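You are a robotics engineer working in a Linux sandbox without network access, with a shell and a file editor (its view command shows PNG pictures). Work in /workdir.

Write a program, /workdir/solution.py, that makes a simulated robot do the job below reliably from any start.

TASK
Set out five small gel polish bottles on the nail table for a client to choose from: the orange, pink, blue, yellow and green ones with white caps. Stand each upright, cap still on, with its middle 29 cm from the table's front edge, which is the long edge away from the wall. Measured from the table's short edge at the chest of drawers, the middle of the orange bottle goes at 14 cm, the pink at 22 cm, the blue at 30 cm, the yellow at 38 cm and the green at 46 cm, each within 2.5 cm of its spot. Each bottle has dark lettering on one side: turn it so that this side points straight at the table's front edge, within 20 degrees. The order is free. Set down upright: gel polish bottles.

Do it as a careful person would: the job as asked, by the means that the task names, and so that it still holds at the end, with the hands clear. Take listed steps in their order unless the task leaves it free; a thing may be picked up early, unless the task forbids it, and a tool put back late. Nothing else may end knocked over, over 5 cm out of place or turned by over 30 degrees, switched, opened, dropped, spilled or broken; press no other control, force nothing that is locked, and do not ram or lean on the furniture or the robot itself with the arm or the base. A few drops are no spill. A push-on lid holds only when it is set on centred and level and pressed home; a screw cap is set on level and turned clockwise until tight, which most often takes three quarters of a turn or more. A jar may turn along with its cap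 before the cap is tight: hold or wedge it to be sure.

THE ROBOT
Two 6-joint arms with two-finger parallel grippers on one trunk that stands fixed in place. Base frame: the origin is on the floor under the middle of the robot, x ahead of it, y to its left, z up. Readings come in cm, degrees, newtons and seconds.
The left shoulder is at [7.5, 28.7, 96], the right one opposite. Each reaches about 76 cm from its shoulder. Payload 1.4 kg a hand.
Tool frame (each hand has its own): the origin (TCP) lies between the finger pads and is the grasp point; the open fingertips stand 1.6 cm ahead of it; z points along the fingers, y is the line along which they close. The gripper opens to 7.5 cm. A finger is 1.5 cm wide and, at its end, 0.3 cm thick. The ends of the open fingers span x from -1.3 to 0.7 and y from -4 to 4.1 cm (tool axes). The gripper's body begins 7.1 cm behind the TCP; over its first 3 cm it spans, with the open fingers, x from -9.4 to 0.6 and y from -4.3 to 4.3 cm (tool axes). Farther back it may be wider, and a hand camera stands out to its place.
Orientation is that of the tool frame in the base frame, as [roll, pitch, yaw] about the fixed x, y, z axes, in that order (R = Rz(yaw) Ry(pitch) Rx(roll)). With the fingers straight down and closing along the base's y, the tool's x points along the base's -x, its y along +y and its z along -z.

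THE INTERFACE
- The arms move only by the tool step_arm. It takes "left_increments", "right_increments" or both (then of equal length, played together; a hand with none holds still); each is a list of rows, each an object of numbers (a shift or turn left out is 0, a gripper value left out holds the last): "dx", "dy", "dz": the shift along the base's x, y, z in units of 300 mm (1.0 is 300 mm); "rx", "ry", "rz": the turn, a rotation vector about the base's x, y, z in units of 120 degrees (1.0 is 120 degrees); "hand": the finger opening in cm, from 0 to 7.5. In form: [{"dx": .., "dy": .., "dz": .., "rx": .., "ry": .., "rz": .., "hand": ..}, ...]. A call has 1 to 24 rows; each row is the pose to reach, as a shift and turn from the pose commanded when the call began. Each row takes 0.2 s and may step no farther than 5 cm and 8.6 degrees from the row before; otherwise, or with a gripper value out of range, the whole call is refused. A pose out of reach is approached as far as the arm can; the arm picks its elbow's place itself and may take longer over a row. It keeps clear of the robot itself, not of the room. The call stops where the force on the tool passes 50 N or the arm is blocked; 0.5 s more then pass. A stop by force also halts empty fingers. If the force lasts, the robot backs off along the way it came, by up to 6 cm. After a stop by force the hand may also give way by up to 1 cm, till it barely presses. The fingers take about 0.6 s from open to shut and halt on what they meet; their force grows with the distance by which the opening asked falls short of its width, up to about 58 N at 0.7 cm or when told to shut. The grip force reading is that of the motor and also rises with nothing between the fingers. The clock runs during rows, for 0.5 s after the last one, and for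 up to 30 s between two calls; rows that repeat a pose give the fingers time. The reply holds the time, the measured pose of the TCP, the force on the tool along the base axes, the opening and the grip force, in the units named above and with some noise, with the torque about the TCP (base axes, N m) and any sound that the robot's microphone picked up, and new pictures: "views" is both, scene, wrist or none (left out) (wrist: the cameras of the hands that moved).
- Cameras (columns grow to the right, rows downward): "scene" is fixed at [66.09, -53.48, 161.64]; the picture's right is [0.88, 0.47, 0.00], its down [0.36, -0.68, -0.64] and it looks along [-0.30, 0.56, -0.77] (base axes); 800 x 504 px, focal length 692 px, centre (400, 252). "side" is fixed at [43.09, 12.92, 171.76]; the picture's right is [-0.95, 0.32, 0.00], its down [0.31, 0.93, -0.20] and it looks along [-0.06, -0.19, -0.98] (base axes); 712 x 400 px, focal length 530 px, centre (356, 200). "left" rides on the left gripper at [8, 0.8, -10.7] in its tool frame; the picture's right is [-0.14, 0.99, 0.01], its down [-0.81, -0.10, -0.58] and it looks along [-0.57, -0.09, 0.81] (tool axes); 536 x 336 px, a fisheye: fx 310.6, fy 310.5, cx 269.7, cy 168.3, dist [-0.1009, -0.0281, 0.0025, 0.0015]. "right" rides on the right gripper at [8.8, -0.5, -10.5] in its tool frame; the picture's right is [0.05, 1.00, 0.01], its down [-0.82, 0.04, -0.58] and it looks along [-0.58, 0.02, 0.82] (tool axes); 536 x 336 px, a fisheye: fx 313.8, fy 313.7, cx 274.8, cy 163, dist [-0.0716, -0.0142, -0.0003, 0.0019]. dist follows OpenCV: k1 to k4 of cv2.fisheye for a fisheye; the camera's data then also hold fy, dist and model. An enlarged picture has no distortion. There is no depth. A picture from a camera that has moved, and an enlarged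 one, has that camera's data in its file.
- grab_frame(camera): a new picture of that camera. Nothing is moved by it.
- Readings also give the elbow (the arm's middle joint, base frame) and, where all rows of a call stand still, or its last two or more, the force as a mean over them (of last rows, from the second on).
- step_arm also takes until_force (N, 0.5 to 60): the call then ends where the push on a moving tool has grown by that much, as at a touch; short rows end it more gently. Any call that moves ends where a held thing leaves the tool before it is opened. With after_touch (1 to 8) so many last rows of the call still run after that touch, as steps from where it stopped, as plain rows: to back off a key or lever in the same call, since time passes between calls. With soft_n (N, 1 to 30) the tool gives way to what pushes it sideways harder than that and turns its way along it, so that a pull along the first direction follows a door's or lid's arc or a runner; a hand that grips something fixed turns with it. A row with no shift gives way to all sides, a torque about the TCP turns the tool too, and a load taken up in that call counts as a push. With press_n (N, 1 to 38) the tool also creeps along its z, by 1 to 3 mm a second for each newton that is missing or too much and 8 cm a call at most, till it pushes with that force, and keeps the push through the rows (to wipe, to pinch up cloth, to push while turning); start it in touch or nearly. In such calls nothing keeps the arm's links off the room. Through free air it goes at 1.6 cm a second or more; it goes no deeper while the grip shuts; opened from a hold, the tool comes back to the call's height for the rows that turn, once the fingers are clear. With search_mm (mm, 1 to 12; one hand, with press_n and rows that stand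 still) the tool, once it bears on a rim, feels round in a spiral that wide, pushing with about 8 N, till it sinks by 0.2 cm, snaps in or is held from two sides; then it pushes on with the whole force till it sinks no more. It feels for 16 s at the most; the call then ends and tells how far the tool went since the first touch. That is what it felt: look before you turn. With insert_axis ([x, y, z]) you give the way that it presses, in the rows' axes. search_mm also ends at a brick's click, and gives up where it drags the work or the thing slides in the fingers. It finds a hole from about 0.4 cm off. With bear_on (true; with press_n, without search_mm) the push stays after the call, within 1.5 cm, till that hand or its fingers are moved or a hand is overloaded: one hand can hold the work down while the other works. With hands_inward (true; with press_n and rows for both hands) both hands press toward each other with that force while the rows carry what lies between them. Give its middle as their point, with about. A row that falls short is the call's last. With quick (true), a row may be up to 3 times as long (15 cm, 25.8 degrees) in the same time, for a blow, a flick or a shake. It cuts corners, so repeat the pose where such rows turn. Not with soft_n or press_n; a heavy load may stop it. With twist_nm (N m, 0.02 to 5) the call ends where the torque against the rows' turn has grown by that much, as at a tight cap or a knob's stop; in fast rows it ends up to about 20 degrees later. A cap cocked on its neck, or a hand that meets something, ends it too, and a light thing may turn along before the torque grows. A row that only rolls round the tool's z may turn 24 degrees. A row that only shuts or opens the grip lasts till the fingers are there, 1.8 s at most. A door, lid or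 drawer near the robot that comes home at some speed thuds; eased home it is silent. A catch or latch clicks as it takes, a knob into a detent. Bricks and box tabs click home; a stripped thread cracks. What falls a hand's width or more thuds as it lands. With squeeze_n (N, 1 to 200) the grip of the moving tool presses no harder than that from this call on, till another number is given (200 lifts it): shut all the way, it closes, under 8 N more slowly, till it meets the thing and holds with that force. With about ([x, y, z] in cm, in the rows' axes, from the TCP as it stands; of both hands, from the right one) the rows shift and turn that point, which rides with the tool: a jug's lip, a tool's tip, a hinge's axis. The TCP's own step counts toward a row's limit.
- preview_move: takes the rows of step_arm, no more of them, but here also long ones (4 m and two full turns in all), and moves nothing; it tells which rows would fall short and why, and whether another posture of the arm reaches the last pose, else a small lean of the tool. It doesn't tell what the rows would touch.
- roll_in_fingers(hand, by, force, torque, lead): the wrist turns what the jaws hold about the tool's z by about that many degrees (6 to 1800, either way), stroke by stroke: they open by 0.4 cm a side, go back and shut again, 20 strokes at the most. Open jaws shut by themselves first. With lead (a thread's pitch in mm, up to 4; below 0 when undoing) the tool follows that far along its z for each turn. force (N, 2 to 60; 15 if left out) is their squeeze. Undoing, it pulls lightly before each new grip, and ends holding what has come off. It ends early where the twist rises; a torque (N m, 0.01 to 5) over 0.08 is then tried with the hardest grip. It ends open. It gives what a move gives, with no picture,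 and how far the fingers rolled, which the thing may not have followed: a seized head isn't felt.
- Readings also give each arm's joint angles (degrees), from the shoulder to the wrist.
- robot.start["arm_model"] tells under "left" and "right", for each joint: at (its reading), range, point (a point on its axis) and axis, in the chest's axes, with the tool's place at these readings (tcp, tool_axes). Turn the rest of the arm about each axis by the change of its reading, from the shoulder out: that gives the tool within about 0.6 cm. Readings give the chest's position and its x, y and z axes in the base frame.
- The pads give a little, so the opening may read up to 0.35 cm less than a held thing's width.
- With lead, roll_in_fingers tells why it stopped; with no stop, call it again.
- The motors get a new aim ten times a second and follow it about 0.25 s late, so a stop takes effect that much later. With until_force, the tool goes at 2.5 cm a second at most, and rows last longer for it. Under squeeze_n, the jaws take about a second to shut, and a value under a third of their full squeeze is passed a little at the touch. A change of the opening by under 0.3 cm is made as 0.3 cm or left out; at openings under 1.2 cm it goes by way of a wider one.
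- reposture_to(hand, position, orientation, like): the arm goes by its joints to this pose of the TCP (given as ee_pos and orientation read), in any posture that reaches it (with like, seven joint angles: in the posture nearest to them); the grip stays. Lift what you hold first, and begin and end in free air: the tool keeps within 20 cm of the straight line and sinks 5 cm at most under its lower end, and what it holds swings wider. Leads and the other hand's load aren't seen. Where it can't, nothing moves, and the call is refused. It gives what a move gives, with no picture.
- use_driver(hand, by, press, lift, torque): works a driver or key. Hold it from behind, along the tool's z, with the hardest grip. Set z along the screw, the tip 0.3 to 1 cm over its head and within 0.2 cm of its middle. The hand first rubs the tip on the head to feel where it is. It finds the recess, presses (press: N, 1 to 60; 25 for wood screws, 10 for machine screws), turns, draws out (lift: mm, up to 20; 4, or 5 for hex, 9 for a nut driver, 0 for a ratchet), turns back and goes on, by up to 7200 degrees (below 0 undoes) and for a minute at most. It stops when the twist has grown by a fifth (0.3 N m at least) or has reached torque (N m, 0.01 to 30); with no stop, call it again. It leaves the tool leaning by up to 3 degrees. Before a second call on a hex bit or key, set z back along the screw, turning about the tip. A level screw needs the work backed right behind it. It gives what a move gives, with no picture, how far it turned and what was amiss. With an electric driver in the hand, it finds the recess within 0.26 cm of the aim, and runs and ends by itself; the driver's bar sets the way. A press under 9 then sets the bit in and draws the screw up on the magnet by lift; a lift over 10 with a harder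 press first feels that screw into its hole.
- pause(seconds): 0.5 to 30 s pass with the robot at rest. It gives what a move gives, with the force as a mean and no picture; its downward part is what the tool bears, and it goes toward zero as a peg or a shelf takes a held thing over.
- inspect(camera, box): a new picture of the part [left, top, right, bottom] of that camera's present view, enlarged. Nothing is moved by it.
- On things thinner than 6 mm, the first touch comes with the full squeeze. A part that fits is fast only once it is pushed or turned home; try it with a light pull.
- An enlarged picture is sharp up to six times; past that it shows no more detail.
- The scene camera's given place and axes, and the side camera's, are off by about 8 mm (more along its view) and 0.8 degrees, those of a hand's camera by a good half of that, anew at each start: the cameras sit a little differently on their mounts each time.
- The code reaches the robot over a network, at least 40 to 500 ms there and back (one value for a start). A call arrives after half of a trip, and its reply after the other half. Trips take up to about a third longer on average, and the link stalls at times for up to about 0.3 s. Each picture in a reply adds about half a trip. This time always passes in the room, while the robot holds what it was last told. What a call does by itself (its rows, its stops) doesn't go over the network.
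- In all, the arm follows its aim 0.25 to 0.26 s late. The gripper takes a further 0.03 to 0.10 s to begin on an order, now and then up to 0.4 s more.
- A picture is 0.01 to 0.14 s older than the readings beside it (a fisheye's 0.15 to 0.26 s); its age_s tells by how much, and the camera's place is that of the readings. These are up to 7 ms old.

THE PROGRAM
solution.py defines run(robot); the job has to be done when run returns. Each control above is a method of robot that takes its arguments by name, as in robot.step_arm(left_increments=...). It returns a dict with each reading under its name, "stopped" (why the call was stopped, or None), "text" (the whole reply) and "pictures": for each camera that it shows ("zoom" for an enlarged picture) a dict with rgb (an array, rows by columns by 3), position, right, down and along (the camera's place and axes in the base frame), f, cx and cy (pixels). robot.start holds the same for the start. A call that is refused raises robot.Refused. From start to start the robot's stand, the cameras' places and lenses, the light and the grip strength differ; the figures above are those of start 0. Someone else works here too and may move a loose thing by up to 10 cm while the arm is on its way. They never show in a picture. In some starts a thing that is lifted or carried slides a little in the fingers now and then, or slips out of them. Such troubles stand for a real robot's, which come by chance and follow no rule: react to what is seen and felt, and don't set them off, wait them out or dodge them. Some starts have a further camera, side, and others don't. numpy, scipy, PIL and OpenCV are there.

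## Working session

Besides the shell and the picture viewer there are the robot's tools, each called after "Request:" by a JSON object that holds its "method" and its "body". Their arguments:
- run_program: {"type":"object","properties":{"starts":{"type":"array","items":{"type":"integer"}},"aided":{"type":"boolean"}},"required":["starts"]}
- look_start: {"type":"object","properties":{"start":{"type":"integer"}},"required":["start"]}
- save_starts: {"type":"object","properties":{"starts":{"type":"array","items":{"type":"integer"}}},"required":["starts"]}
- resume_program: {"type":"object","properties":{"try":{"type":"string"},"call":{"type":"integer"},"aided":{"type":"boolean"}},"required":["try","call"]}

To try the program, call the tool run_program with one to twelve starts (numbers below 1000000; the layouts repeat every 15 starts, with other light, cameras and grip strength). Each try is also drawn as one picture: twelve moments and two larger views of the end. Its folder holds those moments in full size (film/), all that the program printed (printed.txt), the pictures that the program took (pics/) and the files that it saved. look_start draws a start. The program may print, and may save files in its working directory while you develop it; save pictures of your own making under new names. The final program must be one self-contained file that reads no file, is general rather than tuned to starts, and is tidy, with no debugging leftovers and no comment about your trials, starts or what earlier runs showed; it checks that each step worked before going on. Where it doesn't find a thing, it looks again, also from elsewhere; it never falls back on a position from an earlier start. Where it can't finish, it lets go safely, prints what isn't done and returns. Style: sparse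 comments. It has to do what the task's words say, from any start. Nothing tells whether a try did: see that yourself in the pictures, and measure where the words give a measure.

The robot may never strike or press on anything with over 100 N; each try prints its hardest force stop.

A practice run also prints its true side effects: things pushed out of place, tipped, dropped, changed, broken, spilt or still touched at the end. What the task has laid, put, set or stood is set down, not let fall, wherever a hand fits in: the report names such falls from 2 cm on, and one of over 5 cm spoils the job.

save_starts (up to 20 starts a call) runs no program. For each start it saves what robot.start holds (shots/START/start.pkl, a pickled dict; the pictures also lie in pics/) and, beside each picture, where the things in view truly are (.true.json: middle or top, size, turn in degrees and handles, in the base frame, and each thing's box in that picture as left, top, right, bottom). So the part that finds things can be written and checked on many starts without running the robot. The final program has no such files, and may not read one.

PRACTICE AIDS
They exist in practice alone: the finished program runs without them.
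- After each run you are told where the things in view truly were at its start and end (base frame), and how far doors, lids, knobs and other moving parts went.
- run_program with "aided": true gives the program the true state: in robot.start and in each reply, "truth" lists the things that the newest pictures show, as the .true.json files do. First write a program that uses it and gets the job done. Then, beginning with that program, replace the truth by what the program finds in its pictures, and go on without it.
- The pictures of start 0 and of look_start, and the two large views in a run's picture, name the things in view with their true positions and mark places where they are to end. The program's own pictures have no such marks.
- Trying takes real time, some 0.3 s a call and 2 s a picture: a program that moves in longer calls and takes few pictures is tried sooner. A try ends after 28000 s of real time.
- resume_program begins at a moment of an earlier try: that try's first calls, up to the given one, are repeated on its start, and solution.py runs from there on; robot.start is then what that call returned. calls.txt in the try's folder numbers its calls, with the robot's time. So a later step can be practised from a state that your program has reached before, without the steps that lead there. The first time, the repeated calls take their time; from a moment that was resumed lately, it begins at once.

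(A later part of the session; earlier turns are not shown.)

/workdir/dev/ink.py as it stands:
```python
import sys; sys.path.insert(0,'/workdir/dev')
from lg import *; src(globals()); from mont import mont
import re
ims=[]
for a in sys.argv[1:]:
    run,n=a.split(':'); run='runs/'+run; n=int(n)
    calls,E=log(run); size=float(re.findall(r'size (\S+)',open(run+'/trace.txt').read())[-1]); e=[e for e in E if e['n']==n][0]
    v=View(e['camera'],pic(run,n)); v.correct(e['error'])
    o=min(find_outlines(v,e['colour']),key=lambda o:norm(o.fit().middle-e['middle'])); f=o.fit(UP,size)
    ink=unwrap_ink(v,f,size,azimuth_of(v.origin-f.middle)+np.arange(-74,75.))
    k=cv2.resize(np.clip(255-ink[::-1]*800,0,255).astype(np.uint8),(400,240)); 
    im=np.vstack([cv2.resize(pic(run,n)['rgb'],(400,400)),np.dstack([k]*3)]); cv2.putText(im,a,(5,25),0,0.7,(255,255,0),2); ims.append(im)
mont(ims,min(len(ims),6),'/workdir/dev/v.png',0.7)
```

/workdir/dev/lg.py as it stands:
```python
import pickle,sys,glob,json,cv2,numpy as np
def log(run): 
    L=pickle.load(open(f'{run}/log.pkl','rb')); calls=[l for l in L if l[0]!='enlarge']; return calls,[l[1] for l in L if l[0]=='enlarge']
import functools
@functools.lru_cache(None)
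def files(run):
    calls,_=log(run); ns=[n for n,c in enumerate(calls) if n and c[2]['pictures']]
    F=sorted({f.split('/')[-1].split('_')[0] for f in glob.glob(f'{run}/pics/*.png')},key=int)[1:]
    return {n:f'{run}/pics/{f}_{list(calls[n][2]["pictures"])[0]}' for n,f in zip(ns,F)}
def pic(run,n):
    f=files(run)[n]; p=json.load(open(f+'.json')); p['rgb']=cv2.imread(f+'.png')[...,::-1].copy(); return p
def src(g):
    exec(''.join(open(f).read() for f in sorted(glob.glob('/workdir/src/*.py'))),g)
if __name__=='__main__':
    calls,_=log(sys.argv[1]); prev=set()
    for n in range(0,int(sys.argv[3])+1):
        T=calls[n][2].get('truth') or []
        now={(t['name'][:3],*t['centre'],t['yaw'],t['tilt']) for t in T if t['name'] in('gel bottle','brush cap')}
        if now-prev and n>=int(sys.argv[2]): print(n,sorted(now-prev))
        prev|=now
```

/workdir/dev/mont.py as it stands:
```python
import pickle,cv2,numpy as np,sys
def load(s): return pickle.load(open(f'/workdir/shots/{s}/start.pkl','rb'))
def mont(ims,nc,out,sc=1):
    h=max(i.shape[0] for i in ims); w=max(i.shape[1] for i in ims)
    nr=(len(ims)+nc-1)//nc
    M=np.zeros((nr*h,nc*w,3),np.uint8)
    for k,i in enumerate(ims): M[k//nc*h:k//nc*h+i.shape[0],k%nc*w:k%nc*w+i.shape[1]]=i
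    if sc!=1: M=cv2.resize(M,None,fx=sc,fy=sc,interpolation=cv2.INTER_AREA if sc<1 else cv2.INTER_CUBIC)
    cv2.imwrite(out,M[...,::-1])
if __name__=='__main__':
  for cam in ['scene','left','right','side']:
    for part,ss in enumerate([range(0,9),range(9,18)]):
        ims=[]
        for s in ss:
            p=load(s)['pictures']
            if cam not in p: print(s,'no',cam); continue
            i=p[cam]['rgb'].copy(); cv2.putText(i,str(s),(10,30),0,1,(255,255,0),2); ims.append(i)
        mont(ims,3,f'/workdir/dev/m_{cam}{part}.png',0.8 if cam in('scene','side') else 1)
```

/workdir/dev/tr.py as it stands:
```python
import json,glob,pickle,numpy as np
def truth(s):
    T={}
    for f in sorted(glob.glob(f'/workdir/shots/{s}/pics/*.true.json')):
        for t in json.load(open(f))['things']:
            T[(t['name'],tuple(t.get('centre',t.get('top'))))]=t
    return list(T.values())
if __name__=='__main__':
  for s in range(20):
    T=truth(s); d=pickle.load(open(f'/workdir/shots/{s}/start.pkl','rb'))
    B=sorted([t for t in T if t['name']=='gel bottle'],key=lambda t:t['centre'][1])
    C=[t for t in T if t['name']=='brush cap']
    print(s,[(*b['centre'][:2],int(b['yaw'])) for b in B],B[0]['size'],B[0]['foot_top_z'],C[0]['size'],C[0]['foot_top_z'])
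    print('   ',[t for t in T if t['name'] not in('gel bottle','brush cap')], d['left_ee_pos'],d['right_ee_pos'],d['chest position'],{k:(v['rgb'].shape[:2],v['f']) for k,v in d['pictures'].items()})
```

```bash
cd /workdir && cat src/4_job.py
```

```text
# ---------------------------------------------------------------- the job

class Job:
    # Poses of the left hand for looking at the table, heights over its top; mirrored for the right.
    LOOKOUTS = np.array([[27, 27, 26, -25, 18], [29, 15, 26, 0, 4], [28, 40, 24, -45, 22],
                         [36, 20, 28, -15, 14]], float)

    def __init__(self, robot):
        self.robot = robot
        readings = dict(robot.start)
        self.arms = {side: Arm(robot, side, readings) for side in HANDS}
        pictures = robot.start["pictures"]
        self.lenses = {camera: View(camera, picture) for camera, picture in pictures.items()}
        self.moments = []
        self.sightings = []
        self.table = None
        self.height = None
        self.bottles = {}
        self.set_down = None
        self.sizes = []
        self.label_widths = {}
        self.attempts = dict.fromkeys(FROM_SHORT_EDGE, 0)
        self.take_in([View(camera, picture) for camera, picture in pictures.items()])

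    @property
    def size(self):
        return float(np.median(self.sizes)) if self.sizes else 1.0

    # ---- looking

    def take_in(self, views):
        """Adds pictures of one moment to the map and returns their sightings."""
        if self.height is None:
            self.height = rough_height([sight(view) for view in views])
        if self.height is None:
            return []
        sightings = [sight(view, self.height) for view in views]
        moments = self.moments + [sightings]
        if len(self.moments) < 2 or not self.edges_known():
            self.moments = moments
            self.table = rough_table(sum(moments, []), self.height)
        if self.table is None:
            return []
        self.table = adjust(moments, self.table)
        self.height = self.table.corner[2]
        return sightings

    def edges_known(self):
        """Whether at least two pictures agree with the map on each of the two edges."""
        def agrees(s, edge):
            points = on_level(s.view.origin, s.edges[edge] @ s.view.axes.T, self.height)
            return np.abs(self.table.measure(points)[:, edge]).max() < 0.6

        return self.table is not None and all(
            sum(edge in s.edges and agrees(s, edge) for s in sum(self.moments, [])) >= 2
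            for edge in (0, 1))

    def park(self, lookout=0):
        for side, arm in self.arms.items():
            pose = self.LOOKOUTS[lookout] * ([1, 1, 1, 1, 1] if side == "left" else [1, -1, 1, -1, 1])
            pose[2] = arm.position[2] if self.height is None else pose[2] + self.height
            if norm((pose - arm.pose)[:3]) > 3:
                arm.move(pose, pace=4.0)

    def grab(self, camera):
        return View(camera, self.robot.grab_frame(camera=camera)["pictures"][camera])

    def enlarge(self, view, error, colour, middle, margin):
        """The outline of the bottle nearest to this place in an enlarged picture, or None."""
        line = unit(middle - view.origin)
        rim = view.pixels(middle + margin * heading(np.arange(0.0, 360.0, 30.0))[:, :2] @ across(line))
        low, high = np.maximum(rim.min(0), 0).astype(int), np.minimum(rim.max(0), view.size).astype(int)
        if (high - low).min() < 16:
            return None
        reply = self.robot.inspect(camera=view.camera, box=low.tolist() + high.tolist())
        zoom = View(view.camera, reply["pictures"]["zoom"])
        zoom.correct(error)
        outlines = [outline for outline in find_outlines(zoom, colour)
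                    if 0.65 < fit_size(outline, middle) < 1.5]
        return min(outlines, key=lambda outline: norm(outline.fit().middle - middle), default=None)

    def look_closely(self, arm, colour, middle, margin=4.0):
        lens = self.lenses[arm.side]
        arm.place_camera(lens)
        return self.enlarge(lens, arm.camera_error, colour, middle, margin)

    def locate(self, colour):
        """The bottle's middle and the sightings that agree on it."""
        seen = [s for s in self.sightings if colour in s.rays]
        if not seen:
            return None, []
        places = np.array([s.place(colour, self.height + MIDDLE) for s in seen])
        weights = np.array([(1.0 if s.outlines[colour].whole else 0.2)
                            / (0.05 + s.outlines[colour].fit().misfit) for s in seen])
        close = norm(places[:, None] - places) < 1.5
        agreed = close[np.argmax(close @ weights)]
        middle = np.average(places[agreed], axis=0, weights=weights[agreed])
        return middle, list(itertools.compress(seen, agreed))

    def read(self, outline, fit):
        """Where the lettering points (None if unseen) and whether that is more than a guess."""
        facing, half_width = read_lettering(outline.view, fit, self.size,
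                                            self.label_widths.get(outline.colour))
        exact = half_width is not None and outline.unhidden > 0.75 and fit.misfit < 0.04
        if exact:
            self.label_widths.setdefault(outline.colour, half_width)
        return facing, exact

    def examine(self, colour, middle, sightings):
        """Finds out from enlarged pictures how a bottle stands and where its lettering points."""
        bottle = Bottle(middle, UP)
        outlines = {s.view.camera: s.outlines[colour] for s in sightings}
        for s in sorted(sightings, key=lambda s: norm(s.view.origin - middle)):
            outline = self.enlarge(s.view, s.view.error, colour, middle, 4.5)
            if outline is None:
                continue
            outlines[s.view.camera] = outline
            fit = outline.fit(UP, self.size)
            if fit.misfit < 0.06 and lying_axis([outline]) is None:
                facing, exact = self.read(outline, fit)
                if exact:
                    self.sizes.append(fit_size(outline, middle))
                    return Bottle(middle, UP, facing, True)
                if bottle.facing is None:
                    bottle.facing = facing
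        axis = lying_axis(list(outlines.values()))
        return bottle if axis is None else Bottle(middle - (MIDDLE - RADIUS) * UP, axis)

    def survey(self):
        """Brings the map up to date, looking from further places while something is missing."""
        bottles = {}
        for lookout in range(len(self.LOOKOUTS)):
            self.park(lookout)
            self.sightings = self.take_in([self.grab(camera) for camera in self.lenses])
            for colour in HUES:
                middle, seen = self.locate(colour)
                if not seen:
                    continue
                known = bottles.get(colour) or self.bottles.get(colour)
                leeway = 2.0 if colour == self.set_down else 0.8
                if known and known.upright and norm((known.middle - middle)[:2]) < leeway:
                    bottles[colour] = replace(known, middle=middle)
                elif colour in FROM_SHORT_EDGE:
                    bottles[colour] = self.examine(colour, middle, seen)
                else:
                    bottles[colour] = Bottle(middle, UP)
            if self.edges_known() and all(colour in bottles for colour in FROM_SHORT_EDGE):
                break
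        self.bottles, self.set_down = bottles, None

    # ---- deciding

    def goal(self, colour):
        spot = self.table.point(FROM_FRONT_EDGE, FROM_SHORT_EDGE[colour])
        return Bottle(spot + MIDDLE * UP, UP, self.table.inward + 180)

    def fault(self, colour, distance=1.5, angle=11.0):
        """What is still wrong with this bottle, or None."""
        bottle = self.bottles.get(colour)
        if bottle is None:
            return "was not found"
        goal = self.goal(colour)
        if not bottle.upright:
            return "lies on its side"
        if norm((bottle.middle - goal.middle)[:2]) > distance:
            return "is not on its spot"
        if not bottle.exact or abs(wrap(bottle.facing - goal.facing)) > angle:
            return "does not show its lettering to the front"
        return None

    def plan(self, colour, bottle, result, ignore_others=False):
        others = [] if ignore_others else [b for name, b in self.bottles.items() if name != colour]
        return plan_move(bottle, result, others, self.height, self.size)

    def direct_move(self, colour):
        bottle = self.bottles[colour]
        if bottle.upright and bottle.facing is not None:
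            return self.plan(colour, bottle, self.goal(colour))
        return None

    def free_spots(self, bottle):
        """Places in front of the row that are seen to be bare, the nearest first."""
        own = np.r_[bottle.middle[:2], self.height]
        patch = np.concatenate([radius * heading(np.arange(0.0, 360.0, 30.0)) for radius in (1.0, 2.2)])

        def bare(spot):
            seen = np.any([s.shows_bare(spot + patch) for s in self.sightings], axis=0)
            return (seen | (norm(spot + patch - own) < 3.5)).all()

        spots = [self.table.point(back, along) for back in (10, 15, 20) for along in range(10, 51, 5)]
        return sorted(filter(bare, [own, *spots]), key=lambda spot: norm(spot - own))

    def preparing_move(self, colour):
        """A move to a free place, after which the bottle is easier to bring to its spot."""
        bottle, goal = self.bottles[colour], self.goal(colour)
        spots = self.free_spots(bottle)
        only_waiting = bottle.facing is not None and self.plan(colour, bottle, goal, True)
        if bottle.upright:
            if bottle.facing is None:
                # Lettering that the hands' cameras can't see points away from them.
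                bottle = Bottle(bottle.middle, UP, self.table.inward)
            spin = wrap(goal.facing - bottle.facing)
            results = [Bottle(spot + MIDDLE * UP, UP, bottle.facing + share * spin)
                       for spot in spots for share in (0.65, 0.35)]
        else:
            results = [Bottle(spot + MIDDLE * UP, UP) for spot in spots]
            results += [Bottle(spot + RADIUS * UP, heading(azimuth))
                        for spot in spots for azimuth in (180.0, 120.0, -120.0)]
        moves = []
        for result in results:
            move = self.plan(colour, bottle, result)
            if move is None:
                continue
            aim = goal if bottle.upright else Bottle(result.middle + (MIDDLE - RADIUS) * UP, UP)
            if bottle.upright == result.upright and not self.plan(colour, result, aim, True):
                move.cost += 20 + 0.2 * norm(result.middle - goal.middle)
            move.cost += 0 if result.upright else 10
            moves.append(move)
            if sum(move.cost < 20 for move in moves) >= 8:
                break
        best = min(moves, key=lambda move: move.cost, default=None)
        return replace(best, cost=best.cost + 40) if best and only_waiting else best

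    def choose(self):
        """The next bottle and its move, or None if nothing more can be done."""
        open_colours = [colour for colour in FROM_SHORT_EDGE
                        if colour in self.bottles and self.attempts[colour] < 12 and self.fault(colour)]
        for planner in (self.direct_move, self.preparing_move):
            choices = [(colour, planner(colour)) for colour in open_colours]
            choices = [(colour, move) for colour, move in choices if move]
            choices.sort(key=lambda choice: choice[1].cost + self.attempts[choice[0]])
            for colour, move in choices:
                route = [hover(move.pick, self.height), move.pick,
                         *carry_route(move.pick, move.place, move.detour), move.place]
                if self.arms[move.side].can_follow(route):
                    return colour, move
        return None

    # ---- handling

    def check_unmoved(self, bottles):
        """Makes sure by the scene camera that no bottle has been moved since the survey."""
        view = self.grab("scene")
        view.correct(next(s.view.error for s in self.sightings if s.view.camera == "scene"))
        sighting = sight(view, self.height)
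        for colour, outline in sighting.outlines.items():
            known = bottles.get(colour)
            if known and outline.whole and outline.fit().misfit < 0.07:
                if 2.0 < norm(sighting.place(colour, known.middle[2]) - known.middle) < 13.0:
                    raise Setback(f"the {colour} bottle has been moved")

    def ready_hand(self, arm):
        """Calibrates the hand's camera, with the fingertips against changing backgrounds."""
        for width in (7.5, 6.0, 3.3, OPENING):
            if len(arm.camera_shifts) < 3:
                arm.open(width)
                arm.calibrate(self.grab(arm.side))
        arm.open(OPENING)

    def find_near(self, arm, colour, bottle, leeway):
        """The outline and middle of a bottle as this hand sees it."""
        outline = self.look_closely(arm, colour, bottle.middle, 3.0 + 0.7 * leeway)
        fit = outline and outline.fit(bottle.axis, self.size)
        if not fit or fit.misfit > 0.09 or norm(fit.middle - bottle.middle) > leeway:
            raise Setback(f"the {colour} bottle is not where it was expected")
        return outline, fit.middle

    def look_from_above(self, arm, colour, bottle, move):
        """Brings the open hand over the bottle; returns the bottle as this hand sees it."""
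        above = hover(move.pick, self.height)
        arm.move(shifted(above, 4 * UP), pace=4.0)
        self.ready_hand(arm)
        arm.move(above, pace=2.0)
        self.check_unmoved({**self.bottles, colour: bottle})
        outline, middle = self.find_near(arm, colour, bottle, 3.0)
        if bottle.upright:
            facing, exact = self.read(outline, outline.fit_leaning(UP, self.size))
            if facing is not None and (exact or not bottle.exact):
                return Bottle(middle, UP, facing, exact)
        return replace(bottle, middle=middle)

    def close_in(self, arm, colour, bottle, angles):
        """Brings the open fingers round the cap; returns the bottle as last seen."""
        for visit in range(6):
            grip = grip_poses(bottle, [angles], self.size)[0]
            miss = (grip[:3] - arm.position) @ turn(grip[3] * UP)
            if np.abs(miss).max() < 0.22 + 0.06 * visit and miss[2] < 0.3:
                return bottle
            arm.move(grip, pace=1.0)
            arm.settle(grip, 0.25, tries=2)
            bottle = replace(bottle, middle=self.find_near(arm, colour, bottle, 1.5)[1])
        raise Setback(f"the fingers did not get round the {colour} cap")

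    def holds(self, arm):
        return 1.0 < arm.width / self.size < 2.2

    def in_hand(self, arm, colour, expected):
        """How the bottle sits in the fingers, relative to the hand."""
        if not self.holds(arm):
            raise Setback(f"the {colour} cap is not in the fingers")
        outline = self.look_closely(arm, colour, arm.position + arm.axes @ expected.middle, 4.5)
        fit = outline and outline.fit_leaning(arm.axes @ expected.axis, self.size)
        if not fit or fit.misfit > 0.06:
            return expected
        facing, exact = self.read(outline, fit) if fit.axis[2] > 0.95 else (None, False)
        held = arm.relative(Bottle(fit.middle, fit.axis, facing, exact))
        return held if exact else replace(held, facing=expected.facing)

    def carry(self, arm, colour, held, place, detour):
        """Carries the bottle in short legs and lowers it onto the table; returns where it is.

        The cap tapers, so a slide shows in the opening. A small one is allowed for; after a
        long one a hanging bottle is set down at once, to be gripped anew.
        """
        route = carry_route(arm.pose, place, detour)
        legs = [route[0], route[0]]
        for a, b in zip(route, route[1:]):
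            count = int(max(norm((b - a)[:3]) / 3.5, norm((b - a)[3:]) / 30)) + 1
            legs.extend(np.linspace(a, b, count + 1)[1:])
        # The joints' friction holds back part of the lift till the arm swings out.
        legs[2] = shifted(legs[2], -0.6 * UP)
        now, width = held, arm.width
        for leg, pose in enumerate(legs, 1):
            arm.move(allow_for_slide(pose, held, now), pace=1.0)
            if abs(arm.width - width) > 0.025 or leg == len(legs):
                now, width = self.in_hand(arm, colour, now), arm.width
                if (held.middle - now.middle) @ now.axis > 0.9 and (arm.axes @ now.axis)[2] > 0.95:
                    print(f"The {colour} bottle slid in the fingers and is set down.")
                    place = at_height(pose, place[2])
                    break
        arm.lower_to_touch(allow_for_slide(place, held, now))
        return arm.position + arm.axes @ now.middle

    def let_go(self, arm):
        arm.open(OPENING)
        arm.move(shifted(hover(arm.pose, self.height), UP), pace=1.2)

    def clear_hands(self):
        """Sets down whatever is still held and raises the hands above the bottles."""
        for arm in self.arms.values():
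            if self.table is None or arm.position[2] > self.height + CLEAR_HEIGHT + 2:
                continue
            if self.holds(arm):
                arm.lower_to_touch(at_height(arm.pose, self.height + RADIUS + 1))
            if arm.position[2] < self.height + CLEAR_HEIGHT - 1.5 or arm.width < OPENING - 1:
                self.let_go(arm)
            arm.move(shifted(hover(arm.pose, self.height), 4 * UP))

    def carry_out(self, colour, move):
        arm = self.arms[move.side]
        planned = self.bottles.pop(colour)
        seen = self.look_from_above(arm, colour, planned, move)
        if seen.facing is not None:
            self.bottles[colour] = replace(seen, middle=planned.middle)
            as_planned = planned.facing is not None and abs(wrap(seen.facing - planned.facing)) < 15
            if not (as_planned and self.fault(colour)):
                return
            del self.bottles[colour]

        seen = self.close_in(arm, colour, seen, move.pick[3:])
        arm.shut()
        held = self.in_hand(arm, colour, arm.relative(seen))
        place = move.place.copy()
        if planned.facing is not None:
            place[3] += np.clip(wrap(planned.facing - move.pick[3] - held.facing), -15, 15)
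        arm_error = seen.middle - planned.middle
        place[:3] = move.result.middle + arm_error - hand_axes(place) @ held.middle
        middle = self.carry(arm, colour, held, place, move.detour)
        self.let_go(arm)

        if move.result.upright:
            outline, _ = self.find_near(arm, colour, Bottle(middle, UP), 2.0)
            facing, exact = self.read(outline, outline.fit_leaning(UP, self.size))
            if exact:
                self.bottles[colour], self.set_down = Bottle(move.result.middle, UP, facing, True), colour

    def work(self):
        setbacks = 0
        while setbacks < 6:
            try:
                self.clear_hands()
                self.survey()
                choice = self.table and self.choose()
                if choice is None:
                    return
                self.attempts[choice[0]] += 1
                self.carry_out(*choice)
                setbacks = 0
            except (Setback, self.robot.Refused) as setback:
                print(f"Looking again: {setback}.")
                setbacks += 1
        with contextlib.suppress(Setback, self.robot.Refused):
            self.clear_hands()
            self.survey()

    def report(self):
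        if self.table is None:
            print("Not done: the table's corner and the bottles were not found.")
            return
        faults = {colour: self.fault(colour, 2.5, 20.0) for colour in FROM_SHORT_EDGE}
        for colour, fault in faults.items():
            if fault:
                print(f"Not done: the {colour} bottle {fault}.")
        if not any(faults.values()):
            print("All five bottles stand on their spots with the lettering to the front.")


def run(robot):
    job = Job(robot)
    job.work()
    job.report()
```

```bash
cd /workdir && cat dev/shim.py dev/exp_mess.py dev/ev.py dev/ed.py && ls runs && python3 dev/let.py v runs/014_start18 | tail -80
```

```text
# ======================= DEV SHIM
import pickle as _pk, traceback as _tb, time as _time
np.set_printoptions(precision=2, suppress=True, linewidth=200)
_LOG = []
import builtins as _bi
def print(*a):
    with open('trace.txt', 'a') as f: _bi.print(*a, file=f)
    if not str(a[0]).startswith((' ', '@')): _bi.print(*a)
class _Robot:
    def __init__(s, r): s._r = r; s.start = r.start; s.Refused = r.Refused; s.n = 0; _LOG.append(('start', {}, _strip(r.start)))
    def __getattr__(s, name):
        def call(**kw):
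            s.n += 1
            r = getattr(s._r, name)(**kw); _LOG.append((name, kw, _strip(r)))
            if name == 'step_arm':
                S = 'left' if 'left_increments' in kw else 'right'; w = kw[S + '_increments'][-1]
                print(f"   #{s.n} {r['t']} {S[0]} d", np.array([w['dx'], w['dy'], w['dz']]) * 30, r[S + '_ee_pos'], r[S + '_orientation'], 'F', r[S + '_wrist_force'], r[S + '_width'], r[S + '_finger_force'], r['stopped'] or '', *[l for l in r['text'].split('\n') if 'sound' in l or 'heard' in l])
            elif name == 'preview_move': print(f'   #{s.n} preview', r['text'][:200])
            return r
        return call
def _strip(r):
    r = dict(r); r['pictures'] = {k: {a: b for a, b in v.items() if a != 'rgb'} for k, v in r.get('pictures', {}).items()}; return r
def _wrap(owner, name, show):
    f = owner[name] if isinstance(owner, dict) else getattr(owner, name)
    def g(*a, **k):
        t = _time.process_time(); r = f(*a, **k); m = show(r, *a)
        if m: print(f'@{_R.n} {name}:', *m, '(%.1fs)' % (_time.process_time() - t))
        return r
    owner.__setitem__(name, g) if isinstance(owner, dict) else setattr(owner, name, g)
def _b(j, c, b): return f"{c}{j.table.measure(b.middle)}{'' if b.upright else ' LYING %.0f' % azimuth_of(b.axis)} {None if b.facing is None else round(wrap(b.facing - j.table.inward - 180))}{'' if b.exact else '?'}"
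_wrap(Job, 'survey', lambda r, j, *a: j.table and (j.table.corner, round(j.table.inward, 1), 'size %.3f' % j.size, *[_b(j, c, b) for c, b in j.bottles.items()]))
_wrap(Job, 'choose', lambda r, j: r and (r[0], r[1].side, r[1].pick, r[1].place, r[1].detour, round(r[1].cost, 1)))
def _enl(r, j, view, error, colour, middle, *a):
    _LOG.append(('enlarge', dict(n=_R.n, camera=view.camera, error=error, colour=colour, middle=middle), None))
    if r is None: return (view.camera, colour, 'NONE')
    f = r.fit(UP, j.size); return (view.camera, colour, f.middle, 'off', f.middle - middle, 'misfit %.3f' % f.misfit, '%.2f' % r.unhidden)
_wrap(Job, 'enlarge', _enl)
_wrap(Job, 'in_hand', lambda r, *a: r and (r.middle, r.axis))
_wrap(globals(), 'read_lettering', lambda r, v, f, s, h: (r[0] is not None and round(wrap(r[0])), r[1] and round(r[1]), 'rel', r[0] is not None and round(wrap(r[0] - azimuth_of(v.origin - f.middle)))))
_wrap(globals(), 'camera_shift', lambda r, v, p, a, w: (v.camera, w, r))
_run = run
def _before(robot): pass
def run(robot):
    global _R
    _R = _Robot(robot)
    try:
        _before(_R); _run(_R)
    except Exception: print(_tb.format_exc())
    _pk.dump(_LOG, open('log.pkl', 'wb'))

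def _refresh(robot, cams):
    start = dict(robot.pause(seconds=0.5)); start['pictures'] = {c: robot.grab_frame(camera=c)['pictures'][c] for c in cams}
    robot.start = start
def _do(j, colour, back, along, spin):
    b = j.bottles[colour]; m = j.plan(colour, b, Bottle(j.table.point(back, along) + MIDDLE * UP, UP, b.facing + spin))
    print('setup', colour, m is not None)
    if m: j.carry_out(colour, m); j.clear_hands(); j.survey()
def _before(robot):
    j = Job(robot); j.survey()
    _do(j, 'pink', 28, 14, -100)
    _do(j, 'green', 8, 45, 110)
    _do(j, 'blue', 20, 36, -60)
    _refresh(robot, ('scene', 'left', 'right'))
    print('SETUP DONE', robot.n)
    f = Job.choose; state = []
    def choose(self):
        r = f(self); state.append(1)
        if r and len(state) == 2:
            b = self.bottles[r[0]]; d = np.array([-3.0, 4.0, 0]); b.middle = b.middle + d; r[1].pick[:3] += d; print('FAKE SHIFT', r[0])
        return r
    Job.choose = choose
import sys; sys.path.insert(0,'/workdir/dev')
from lg import *; src(globals())
import re
def true_table(T):
    t=[t for t in T if t['name']=='nail table'][0]; k=t['size'][0]/144
    B=sorted([np.array(b['centre']) for b in T if b['name']=='gel bottle'],key=lambda c:c[1])
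    inward=azimuth_of(B[0]-np.array(t['top']))-azimuth_of(np.array([-29.1,-60.0]))
    return Table(np.array(t['top'])-46.1*k*heading(inward)-75*k*heading(inward+90),inward),k
if __name__=='__main__':
  from tr import truth
  for run in sys.argv[1:]:
    calls,_=log(run); s=int(run.rstrip('/').split('start')[-1]); tb,k=true_table(truth(s%15)); out=[]
    if calls[0][2].get('truth'):
        last=max(n for n,c in enumerate(calls) if c[0]=='step_arm')
        B={tuple(t['centre']):t for c in calls[last:] for t in c[2].get('truth',[]) if t['name']=='gel bottle' and c[2]['pictures']}
        for c,al in FROM_SHORT_EDGE.items():
            t=min(B.values(),key=lambda t:norm(tb.measure(np.array(t['centre']))-[29,al])); e=tb.measure(np.array(t['centre']))-[29,al]
            out.append('%.1f,%.1f/%d%s'%(*e,round(wrap(t['yaw']+90-tb.inward)),' TILT' if t['tilt']>3 else ''))
    tr=open(run+'/trace.txt').read()
    print(run[5:],'t',[c[2]['t'] for c in calls if 't' in c[2]][-1],'moves',tr.count('choose:'),'k %.3f'%k,re.findall(r'size \S+',tr)[-1:],*out)
    for l in tr.split('\n'):
        if l and l[0] not in ' @' and not l.startswith('All five'): print('     ',l[:170])
def sub(f,a,b):
    s=open(f).read(); assert s.count(a)==1,(f,a,s.count(a)); open(f,'w').write(s.replace(a,b))
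def between(f,a,b,new):
    s=open(f).read(); i=s.index(a); j=s.index(b,i) if b else len(s); open(f,'w').write(s[:i]+new+s[j:])
V,R,M,J='src/1_vision.py','src/2_reading.py','src/3_motion.py','src/4_job.py'
002_start0
003_start0
006_start0
007_start1
007_start2
007_start4
007_start5
007_start6
007_start7
008_start2
009_start10
009_start11
009_start2
009_start3
009_start8
009_start9
010_start2
011_start2
012_start3
013_start10
013_start11
013_start12
013_start13
013_start14
013_start2
013_start8
013_start9
014_start18
hand 0-30 none 0 | True: n26 -2..2 sd 1.1
hand 45-60 none 0 | True: n2 1..23 sd 11.0
hand 60-75 none 0 | False: n1 1..1 sd 0.0 | True: n5 -1..2 sd 1.2
hand 75-90 none 0 | False: n9 0..1 sd 0.5 | True: n5 0..2 sd 0.7
hand 90-110 none 1 | False: n3 0..0 sd 0.0
hand 110-181 none 39 | False: n1 0..0 sd 0.0
scene 45-60 none 0 | True: n4 1..2 sd 0.4
scene 75-90 none 0 | False: n1 0..0 sd 0.0
scene 90-110 none 0 | False: n3 -1..1 sd 0.8
scene 110-181 none 4
side 45-60 none 1
side 110-181 none 2
('hand', 'pink', -48, 23, True, 59, np.float64(0.034), np.False_, '14_start18', 386)
```

```bash
cd /workdir && time python3 dev/t1.py "range(60)" side 2>&1 | tail -70
```

```text
0 h-2.0 [ 0.7  0.3 -0.3] -0.0 rel [0. 0.] [0.  0.3] res 0.1 sc6:0.0,0.0 ri3:0.0,0.0 le6:0.0,0.0 0.4 0.1
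1 h-1.9 [-0.7 -0.6 -0.8] -0.3 rel [0.  0.1] [-0.1  0. ] res 0.4 sc6:0.0,0.0 ri6:0.1,0.0 le5:0.0,0.0 0.4 0.1
2 h-0.8 [-0.6  0.2  0.2] -0.5 rel [-0.1 -0.1] [-0.2 -0.5] res 0.1 sc6:0.1,0.0 ri6:0.1,0.0 le6:-,0.0 0.4 0.1
3 h-2.0 [-0.4 -0.2 -0.2] -0.1 rel [-0.  -0.1] [-0.1 -0.4] res 0.1 sc6:0.0,0.0 ri3:0.0,0.0 le6:0.1,0.1 0.4 0.1
4 h-2.3 [ 0.7  0.  -0.1] 0.1 rel [-0.1 -0.2] [-0.  -0.3] res 0.1 sc6:0.0,0.0 ri3:0.1,0.0 le6:0.1,0.0 0.4 0.1
5 h-2.6 [0.4 0.4 0.7] -0.3 rel [-0.2 -0.2] [-0.2 -0.3] res 0.1 sc6:0.0,0.0 ri5:0.0,0.0 le6:0.0,0.0 0.4 0.1
6 h-0.5 [-0.2  0.5 -0. ] 0.3 rel [-0.2 -0.1] [-0.1 -0.5] res 0.1 sc5:0.0,0.0 ri6:0.0,0.0 le6:0.0,0.0 0.4 0.1
7 h-0.6 [-0.5  0.3  0.3] 0.3 rel [-0.2 -0.1] [-0.2 -0.6] res 0.1 sc6:0.0,- ri5:0.0,0.0 le5:0.0,0.0 0.4 0.1
8 h-1.6 [0.7 0.2 0.6] 0.0 rel [-0.1  0. ] [-0.2 -0.1] res 0.1 sc6:0.0,0.0 ri6:0.0,0.1 le5:0.0,0.0 0.4 0.1
9 h-0.5 [-0.3 -0.1  0.3] -0.2 rel [-0.1 -0.1] [-0.1 -0.2] res 0.1 sc6:0.1,0.0 ri6:-,0.0 le6:0.0,0.0 0.4 0.1
10 h-2.6 [-0.6 -0.1 -0.2] -0.0 rel [0.2 0. ] [ 0.1 -0.2] res 0.2 sc6:0.0,0.1 ri6:0.1,0.1 le5:0.1,0.0 0.4 0.1
11 h-2.2 [ 0.   0.1 -0.4] -0.0 rel [0.1 0.1] [0.  0.2] res 0.0 sc6:0.0,- ri4:0.0,0.1 le6:0.0,0.0 0.4 0.1
12 h-1.4 [0.1 0.2 0.3] -0.2 rel [-0.2 -0.2] [-0.3 -0.7] res 0.1 sc6:0.1,0.0 ri6:0.0,0.0 le6:0.1,0.0 0.4 0.1
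13 h-2.3 [ 0.3  0.1 -1. ] 0.4 rel [-0.  -0.1] [-0.   0.1] res 0.1 sc6:0.0,0.0 ri3:0.0,0.0 le6:0.0,0.0 0.4 0.1
14 h-2.4 [0.  0.  0.1] -0.0 rel [0.2 0.2] [0.1 0.7] res 0.1 sc6:0.1,0.0 ri3:0.0,0.1 le6:0.0,0.0 0.4 0.1
15 h-2.6 [0.7 0.7 0.4] -0.0 rel [-0.3 -0.3] [-0.3 -0.6] res 0.2 sc6:0.0,0.0 ri5:0.1,0.0 le6:0.0,0.0 0.4 0.1
16 h-2.8 [-0.1 -0.5 -1.6] 0.0 rel [0.3 0.2] [0.1 0.9] res 0.2 sc6:0.0,- ri3:0.0,0.0 le6:0.0,0.0 0.4 0.1
17 h-1.0 [-0.3  0.3 -0.4] 0.2 rel [-0.  0.] [-0.2 -0.2] res 0.0 sc6:0.1,0.0 ri6:0.0,0.0 le6:0.0,0.0 0.4 0.1
18 h-1.3 [-0.3  0.4  0.1] 0.6 rel [-0.1 -0.1] [-0.2 -0. ] res 0.3 sc6:0.0,0.1 ri4:0.0,0.1 le6:0.0,0.0 0.4 0.1
19 h-2.3 [ 0.7 -0.4  0. ] 0.1 rel [0.1 0. ] [0.1 0.4] res 0.1 sc6:0.0,0.0 ri2:0.1,0.1 le6:0.0,0.1 0.4 0.1
20 h-1.0 [ 0.3 -0.2  0.2] 0.0 rel [ 0. -0.] [-0.   0.2] res 0.1 sc6:0.0,- ri3:0.0,0.0 le6:0.0,0.0 0.4 0.1
21 h-0.8 [ 0.1 -0.2 -0.2] 0.2 rel [-0.   0.1] [-0.1  0. ] res 0.1 sc6:0.0,0.0 ri6:0.0,0.0 le6:0.0,0.0 0.4 0.1
22 h-1.9 [-0.4  0.2 -0.2] 0.6 rel [-0.1 -0.1] [-0.2 -0.3] res 0.1 sc6:0.0,0.0 ri5:0.0,0.0 le6:0.0,0.0 0.4 0.1
23 h-1.9 [ 0.8  0.8 -0.1] -0.3 rel [-0.1 -0.1] [-0.1 -0. ] res 0.2 sc6:0.0,0.0 ri5:0.0,0.0 le6:0.0,0.1 0.4 0.1
24 h-2.7 [-0.  -0.3 -0.8] -0.7 rel [-0. -0.] [-0.1 -0.1] res 0.1 sc6:0.0,0.0 ri3:0.1,0.0 le6:0.0,0.0 0.4 0.1
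25 h-1.3 [-0.7 -0.8 -0.6] -0.4 rel [0.2 0.3] [0.  0.3] res 0.1 sc6:0.0,- ri6:0.0,0.0 le6:0.1,0.0 0.4 0.1
26 h-1.8 [ 0.1  0.3 -0.3] -0.3 rel [ 0. -0.] [ 0.1 -0.1] res 0.1 sc6:0.0,0.0 ri3:0.0,0.0 le6:0.0,0.0 0.4 0.1
27 h-1.8 [ 0.5 -0.2 -0.1] -0.2 rel [-0.2 -0.1] [-0.2 -0.6] res 0.1 sc6:0.0,0.0 ri6:0.0,0.1 le6:0.1,0.0 0.4 0.1
28 h-2.2 [-0.8  0.   0.2] 0.2 rel [ 0.  -0.2] [ 0. -0.] res 0.2 sc6:0.0,0.1 ri4:0.0,0.0 le6:0.0,0.1 0.4 0.1
29 h-2.5 [ 0.4 -0.1  0.4] -0.3 rel [-0.2 -0.1] [-0.2 -0.3] res 0.2 sc5:0.0,0.0 ri5:0.1,0.1 le5:0.1,0.0 0.4 0.1
30 h-2.1 [-0.2  0.2  0.4] -0.5 rel [-0.1 -0. ] [-0.2 -0.3] res 0.3 sc6:0.0,0.0 ri5:0.0,0.0 le6:0.0,0.0 0.4 0.1
31 h-3.7 [-0.2 -0.8 -0.7] -0.4 rel [-0.1 -0.1] [-0.2 -0.4] res 0.5 sc6:0.1,0.1 ri6:0.0,- le6:0.1,0.0 0.4 0.1
32 h-0.5 [-0.  -0.2  0. ] -0.3 rel [0.1 0.2] [-0.1  0.3] res 0.0 sc6:0.0,0.0 ri6:0.0,0.0 le6:0.0,0.0 0.3 0.1
33 h-2.1 [ 0.5 -0.6  0. ] -0.6 rel [0.1 0.1] [-0.1  0.3] res 0.1 sc6:0.1,- ri3:0.0,0.1 le6:0.0,0.0 0.3 0.1
34 h-1.7 [ 0.5 -0.3  0.1] -0.2 rel [-0.1 -0.1] [-0.2 -0.4] res 0.2 sc6:0.0,- ri4:0.0,0.0 le6:0.0,0.1 0.4 0.1
35 h-1.7 [ 0.2 -0.1 -0.3] -0.0 rel [0.2 0.1] [0.2 0.7] res 0.1 sc6:0.0,- ri3:0.0,0.0 le6:0.0,0.0 0.4 0.1
36 h-0.9 [-0.1  0.5 -0.4] 0.0 rel [-0. -0.] [-0.1 -0.2] res 0.2 sc6:0.0,0.0 ri4:0.0,0.1 le6:0.0,0.0 0.4 0.1
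37 h-2.1 [ 0.2 -0.2 -0.5] -0.2 rel [-0.2 -0.3] [-0.3 -0.8] res 0.0 sc6:0.0,- ri4:0.0,0.0 le6:0.1,0.0 0.4 0.1
38 h-0.5 [0.3 0.5 0.1] -0.5 rel [-0.  -0.1] [-0.1  0.1] res 0.0 sc6:0.0,0.0 ri6:0.0,0.0 le6:-,0.0 0.4 0.1
39 h-0.9 [-0.  -0.   0.1] -0.7 rel [-0.1 -0.1] [-0.1 -0.1] res 0.1 sc6:0.0,0.0 ri6:0.0,0.0 le6:0.0,0.0 0.4 0.1
40 h-0.2 [-0.6 -0.  -0.4] 0.0 rel [0.2 0.2] [0.2 0.8] res 0.5 sc6:0.0,0.0 ri6:0.0,0.0 le6:0.0,0.0 0.4 0.1
41 h-2.2 [0.3 0.3 0.1] 0.1 rel [-0.1 -0.1] [-0.3 -0.5] res 0.0 sc6:0.0,0.1 ri4:0.0,0.0 le6:0.0,0.0 0.4 0.1
42 h-2.2 [ 0.2  0.2 -0.5] -0.4 rel [0. 0.] [0.  0.1] res 0.2 sc6:0.0,0.0 ri4:0.0,0.0 le6:0.0,0.0 0.4 0.1
43 h-2.5 [0.1 0.3 0.3] -0.2 rel [-0.1 -0.2] [-0.1 -0.2] res 0.1 sc6:0.0,0.1 ri3:0.0,0.0 le6:0.0,0.0 0.4 0.1
44 h-1.3 [0.1 0.1 0.2] -0.1 rel [0.1 0.1] [0.2 0.7] res 0.2 sc6:0.0,0.0 ri3:0.0,0.0 le6:0.0,0.1 0.4 0.1
45 h-2.0 [0.1 0.1 0.4] -0.3 rel [-0.2 -0. ] [-0.4 -0.6] res 0.1 sc5:0.0,0.0 ri3:0.1,0.0 le6:0.0,0.0 0.4 0.1
46 h-1.7 [-0.7 -0.6 -0.5] -0.0 rel [0.1 0.1] [-0.1  0.2] res 0.1 sc6:0.0,0.0 ri6:0.0,0.0 le5:0.0,0.0 0.4 0.1
47 h-0.4 [-0.2 -0.1 -0.1] -0.4 rel [0.1 0.1] [-0.   0.3] res 0.1 sc6:0.0,0.0 ri6:0.0,0.0 le6:0.0,0.0 0.4 0.1
48 h-1.7 [ 0.1 -0.8 -0.4] -0.3 rel [0.2 0.1] [0.1 0.7] res 0.3 sc6:0.0,- ri4:0.0,0.1 le6:0.0,0.0 0.4 0.1
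49 h-3.5 [ 0.2 -0.1  0.6] -0.1 rel [-0.1 -0.1] [-0.1 -0.1] res 0.1 sc6:0.0,0.0 ri2:0.1,0.0 le6:0.0,0.1 0.4 0.1
50 h-1.0 [ 0.1 -0.  -0.3] 0.1 rel [0.1 0.1] [0.1 0.4] res 0.0 sc5:0.0,0.0 ri6:0.0,0.0 le6:-,0.0 0.4 0.1
51 h-0.6 [-0.   0.4  0.3] -0.3 rel [-0.  -0.1] [-0.1 -0.4] res 0.1 sc6:0.0,0.0 ri3:0.0,0.0 le6:0.1,0.0 0.4 0.1
52 h-2.5 [-0.2 -0.4 -0.3] -0.5 rel [ 0. -0.] [-0.1  0.4] res 0.2 sc6:0.0,0.0 ri4:0.0,0.0 le6:0.0,0.0 0.4 0.1
53 h-1.3 [1.1 0.5 0.5] -0.5 rel [-0.2 -0.1] [-0.2  0.1] res 0.0 sc6:0.0,- ri2:0.0,0.0 le6:0.1,0.0 0.4 0.1
54 h-1.5 [0.1 0.1 0.3] -0.3 rel [-0.1 -0.1] [-0.2 -0.5] res 0.0 sc6:0.1,0.0 ri2:0.0,0.0 le6:0.0,0.0 0.4 0.1
55 h-1.6 [ 0.  -0.8 -0.5] -0.7 rel [0.  0.1] [-0.   0.2] res 0.1 sc6:0.0,0.0 ri6:0.0,0.0 le5:0.0,0.0 0.4 0.1
56 h-1.6 [-0.2  0.2  0.2] 0.1 rel [-0.1 -0.1] [-0.   0.1] res 0.0 sc6:0.0,- ri2:0.0,0.0 le6:0.0,0.0 0.4 0.1
57 h-1.9 [ 0.2 -0.1 -0.4] 0.0 rel [0.3 0.2] [0.3 1. ] res 0.1 sc6:0.0,0.0 ri4:0.0,0.0 le6:0.0,0.0 0.4 0.1
58 h-2.8 [ 0.7  0.2 -0.1] -0.1 rel [-0.2 -0.2] [-0.2 -0.4] res 0.1 sc6:0.0,- ri3:0.0,0.0 le6:0.0,0.0 0.4 0.1
59 h-2.3 [ 0.7 -0.1 -0.8] -0.6 rel [0.1 0. ] [0.1 0.4] res 0.1 sc6:0.0,- ri3:0.1,0.1 le6:0.0,0.0 0.4 0.1
real	0m28.424s
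user	0m28.265s
sys	0m0.401s
```

Request:
{"method": "look_start", "body": {"start": 6}}

```text
t: 0.0
left_ee_pos: [29.15, 16.06, 100.44]
left_orientation: [-179.5, 0.0, 179.8]
left_wrist_force: [0.1, 0.4, 0.0]
left_wrist_torque: [-0.01, -0.03, 0.04]
left_width: 7.5
left_finger_force: 0.1
left_joint angles: [26.6, 8.0, 0.0, 90.5, 81.3, 89.6, 26.4]
left_elbow: [11.09, 27.5, 122.11]
right_ee_pos: [30.15, -14.4, 100.4]
right_orientation: [-179.9, 0.2, -179.8]
right_wrist_force: [-0.3, -0.2, -0.2]
right_wrist_torque: [0.0, 0.02, 0.01]
right_width: 7.5
right_finger_force: 0.1
right_joint angles: [28.8, 11.8, 0.0, 86.0, 82.1, 90.2, 28.6]
right_elbow: [12.5, -26.4, 121.8]
chest position: [0.01, 0.0, 95.99]
chest axes: [[1.0, -0.0003, 0.0], [0.0003, 1.0, 0.0], [0.0, 0.0, 1.0]]
pictures: runs/015_start6/pics/000_scene.png, runs/015_start6/pics/000_right.png, runs/015_start6/pics/000_left.png, runs/015_start6/pics/000_side.png
```

View /workdir/runs/015_start6/pics/000_side.png

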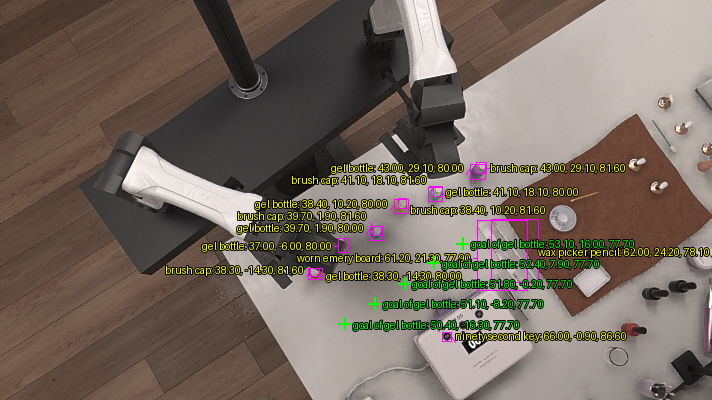

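```bash
cd /workdir && python3 dev/ink.py 014_start18:386 && grep -n -A12 '^@38[0-9]' runs/014_start18/trace.txt | cut -c1-200 | head -60
```

```text
445:@380 enlarge: right pink [56.48  0.72 79.78] off [ 0.56 -0.97  0.01] misfit 0.037 1.00 (0.0s)
446:@380 read_lettering: 180 None rel -73 (0.0s)
447-   #381 485.7 r d [-0.44 -1.43  4.29] [53.91, -2.45, 90.23] [179.1, 42.4, -107.3] F [-3.3, 0.4, -2.8] 4.64 0.0 
448-   #382 488.7 r d [-26.91 -24.55  11.77] [27.6, -26.75, 103.11] [-178.6, 18.8, -153.3] F [1.8, 1.5, 1.2] 4.64 0.1 
449:@386 enlarge: right pink [56.26  0.43 77.76] off [ 0.27  0.37 -0.09] misfit 0.034 0.71 (0.0s)
450:@386 read_lettering: -164 26 rel -25 (0.0s)
451:@387 enlarge: scene pink [56.04  0.12 77.76] off [ 0.05  0.06 -0.09] misfit 0.043 1.00 (0.0s)
452:@387 read_lettering: 180 None rel -100 (0.0s)
453:@387 survey: [ 28.57 -23.83  76.05] 3.8 size 1.022 orange[29.56 14.64] 0 pink[28.97 22.  ] 12? blue[20.66 36.09] -170? yellow[29.17 37.92] 0 green[29.14 46.58] 2 purple[18.09 58.09] None? (1.0s)
454-   #388 preview every row is in reach
455:@388 choose: pink left [55.61  0.06 82.08  0.   40.  ] [ 55.65   0.14  82.08 -11.93  40.  ] [-0.  0.  0.] 0.8 (0.1s)
456-   #389 494.9 l d [ 26.89 -26.51 -11.61] [54.0, 0.12, 91.61] [-179.7, 41.0, 179.5] F [-9.2, 8.4, -3.1] 4.62 0.0 
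457-   #390 496.5 l d [ 0.11 -0.06 -4.76] [54.12, 0.02, 87.12] [-179.9, 40.2, 180.0] F [0.1, -0.7, 1.5] 4.62 0.1 
458-@392 enlarge: left pink [55.88 -0.54 77.99] off [-0.11 -0.6   0.14] misfit 0.024 1.00 (0.0s)
459-@392 read_lettering: 173 48 rel -3 (0.0s)
460-   #393 498.8 l d [-1.5   0.    3.73] [52.65, 0.18, 89.2] [179.2, 39.1, 179.4] F [2.0, -0.1, -1.3] 4.62 0.1 
461-   #394 501.8 l d [-25.65  26.82  12.85] [26.97, 26.86, 102.66] [-180.0, 18.2, 155.4] F [-1.8, 0.5, -2.9] 4.62 0.1 
462-@397 survey: [ 28.57 -23.84  76.05] 3.8 size 1.022 orange[29.56 14.64] 0 pink[28.97 21.99] -11 blue[20.66 36.07] -170? yellow[29.17 37.91] 0 green[29.15 46.6 ] 2 purple[18.08 58.08] None? (0.9s)
463-   #398 preview every row is in reach
464-@398 choose: blue left [ 46.54  13.93  82.19 -60.    25.  ] [46.31 13.54 82.19 -0.63 25.  ] [0. 0. 0.] 0.5 (0.8s)
465-   #399 507.2 l d [ 18.82 -11.63 -11.81] [45.43, 15.49, 91.42] [-179.8, 24.8, 120.8] F [-4.0, 0.5, 0.4] 4.62 0.0 
466-   #400 508.8 l d [ 0.36 -0.26 -4.57] [46.22, 15.18, 87.19] [179.5, 25.8, 119.5] F [0.4, -0.1, 1.7] 4.62 0.1 
467-@402 enlarge: left blue [46.85 12.95 77.71] off [ 0.08 -0.58 -0.14] misfit 0.026 1.00 (0.0s)
```

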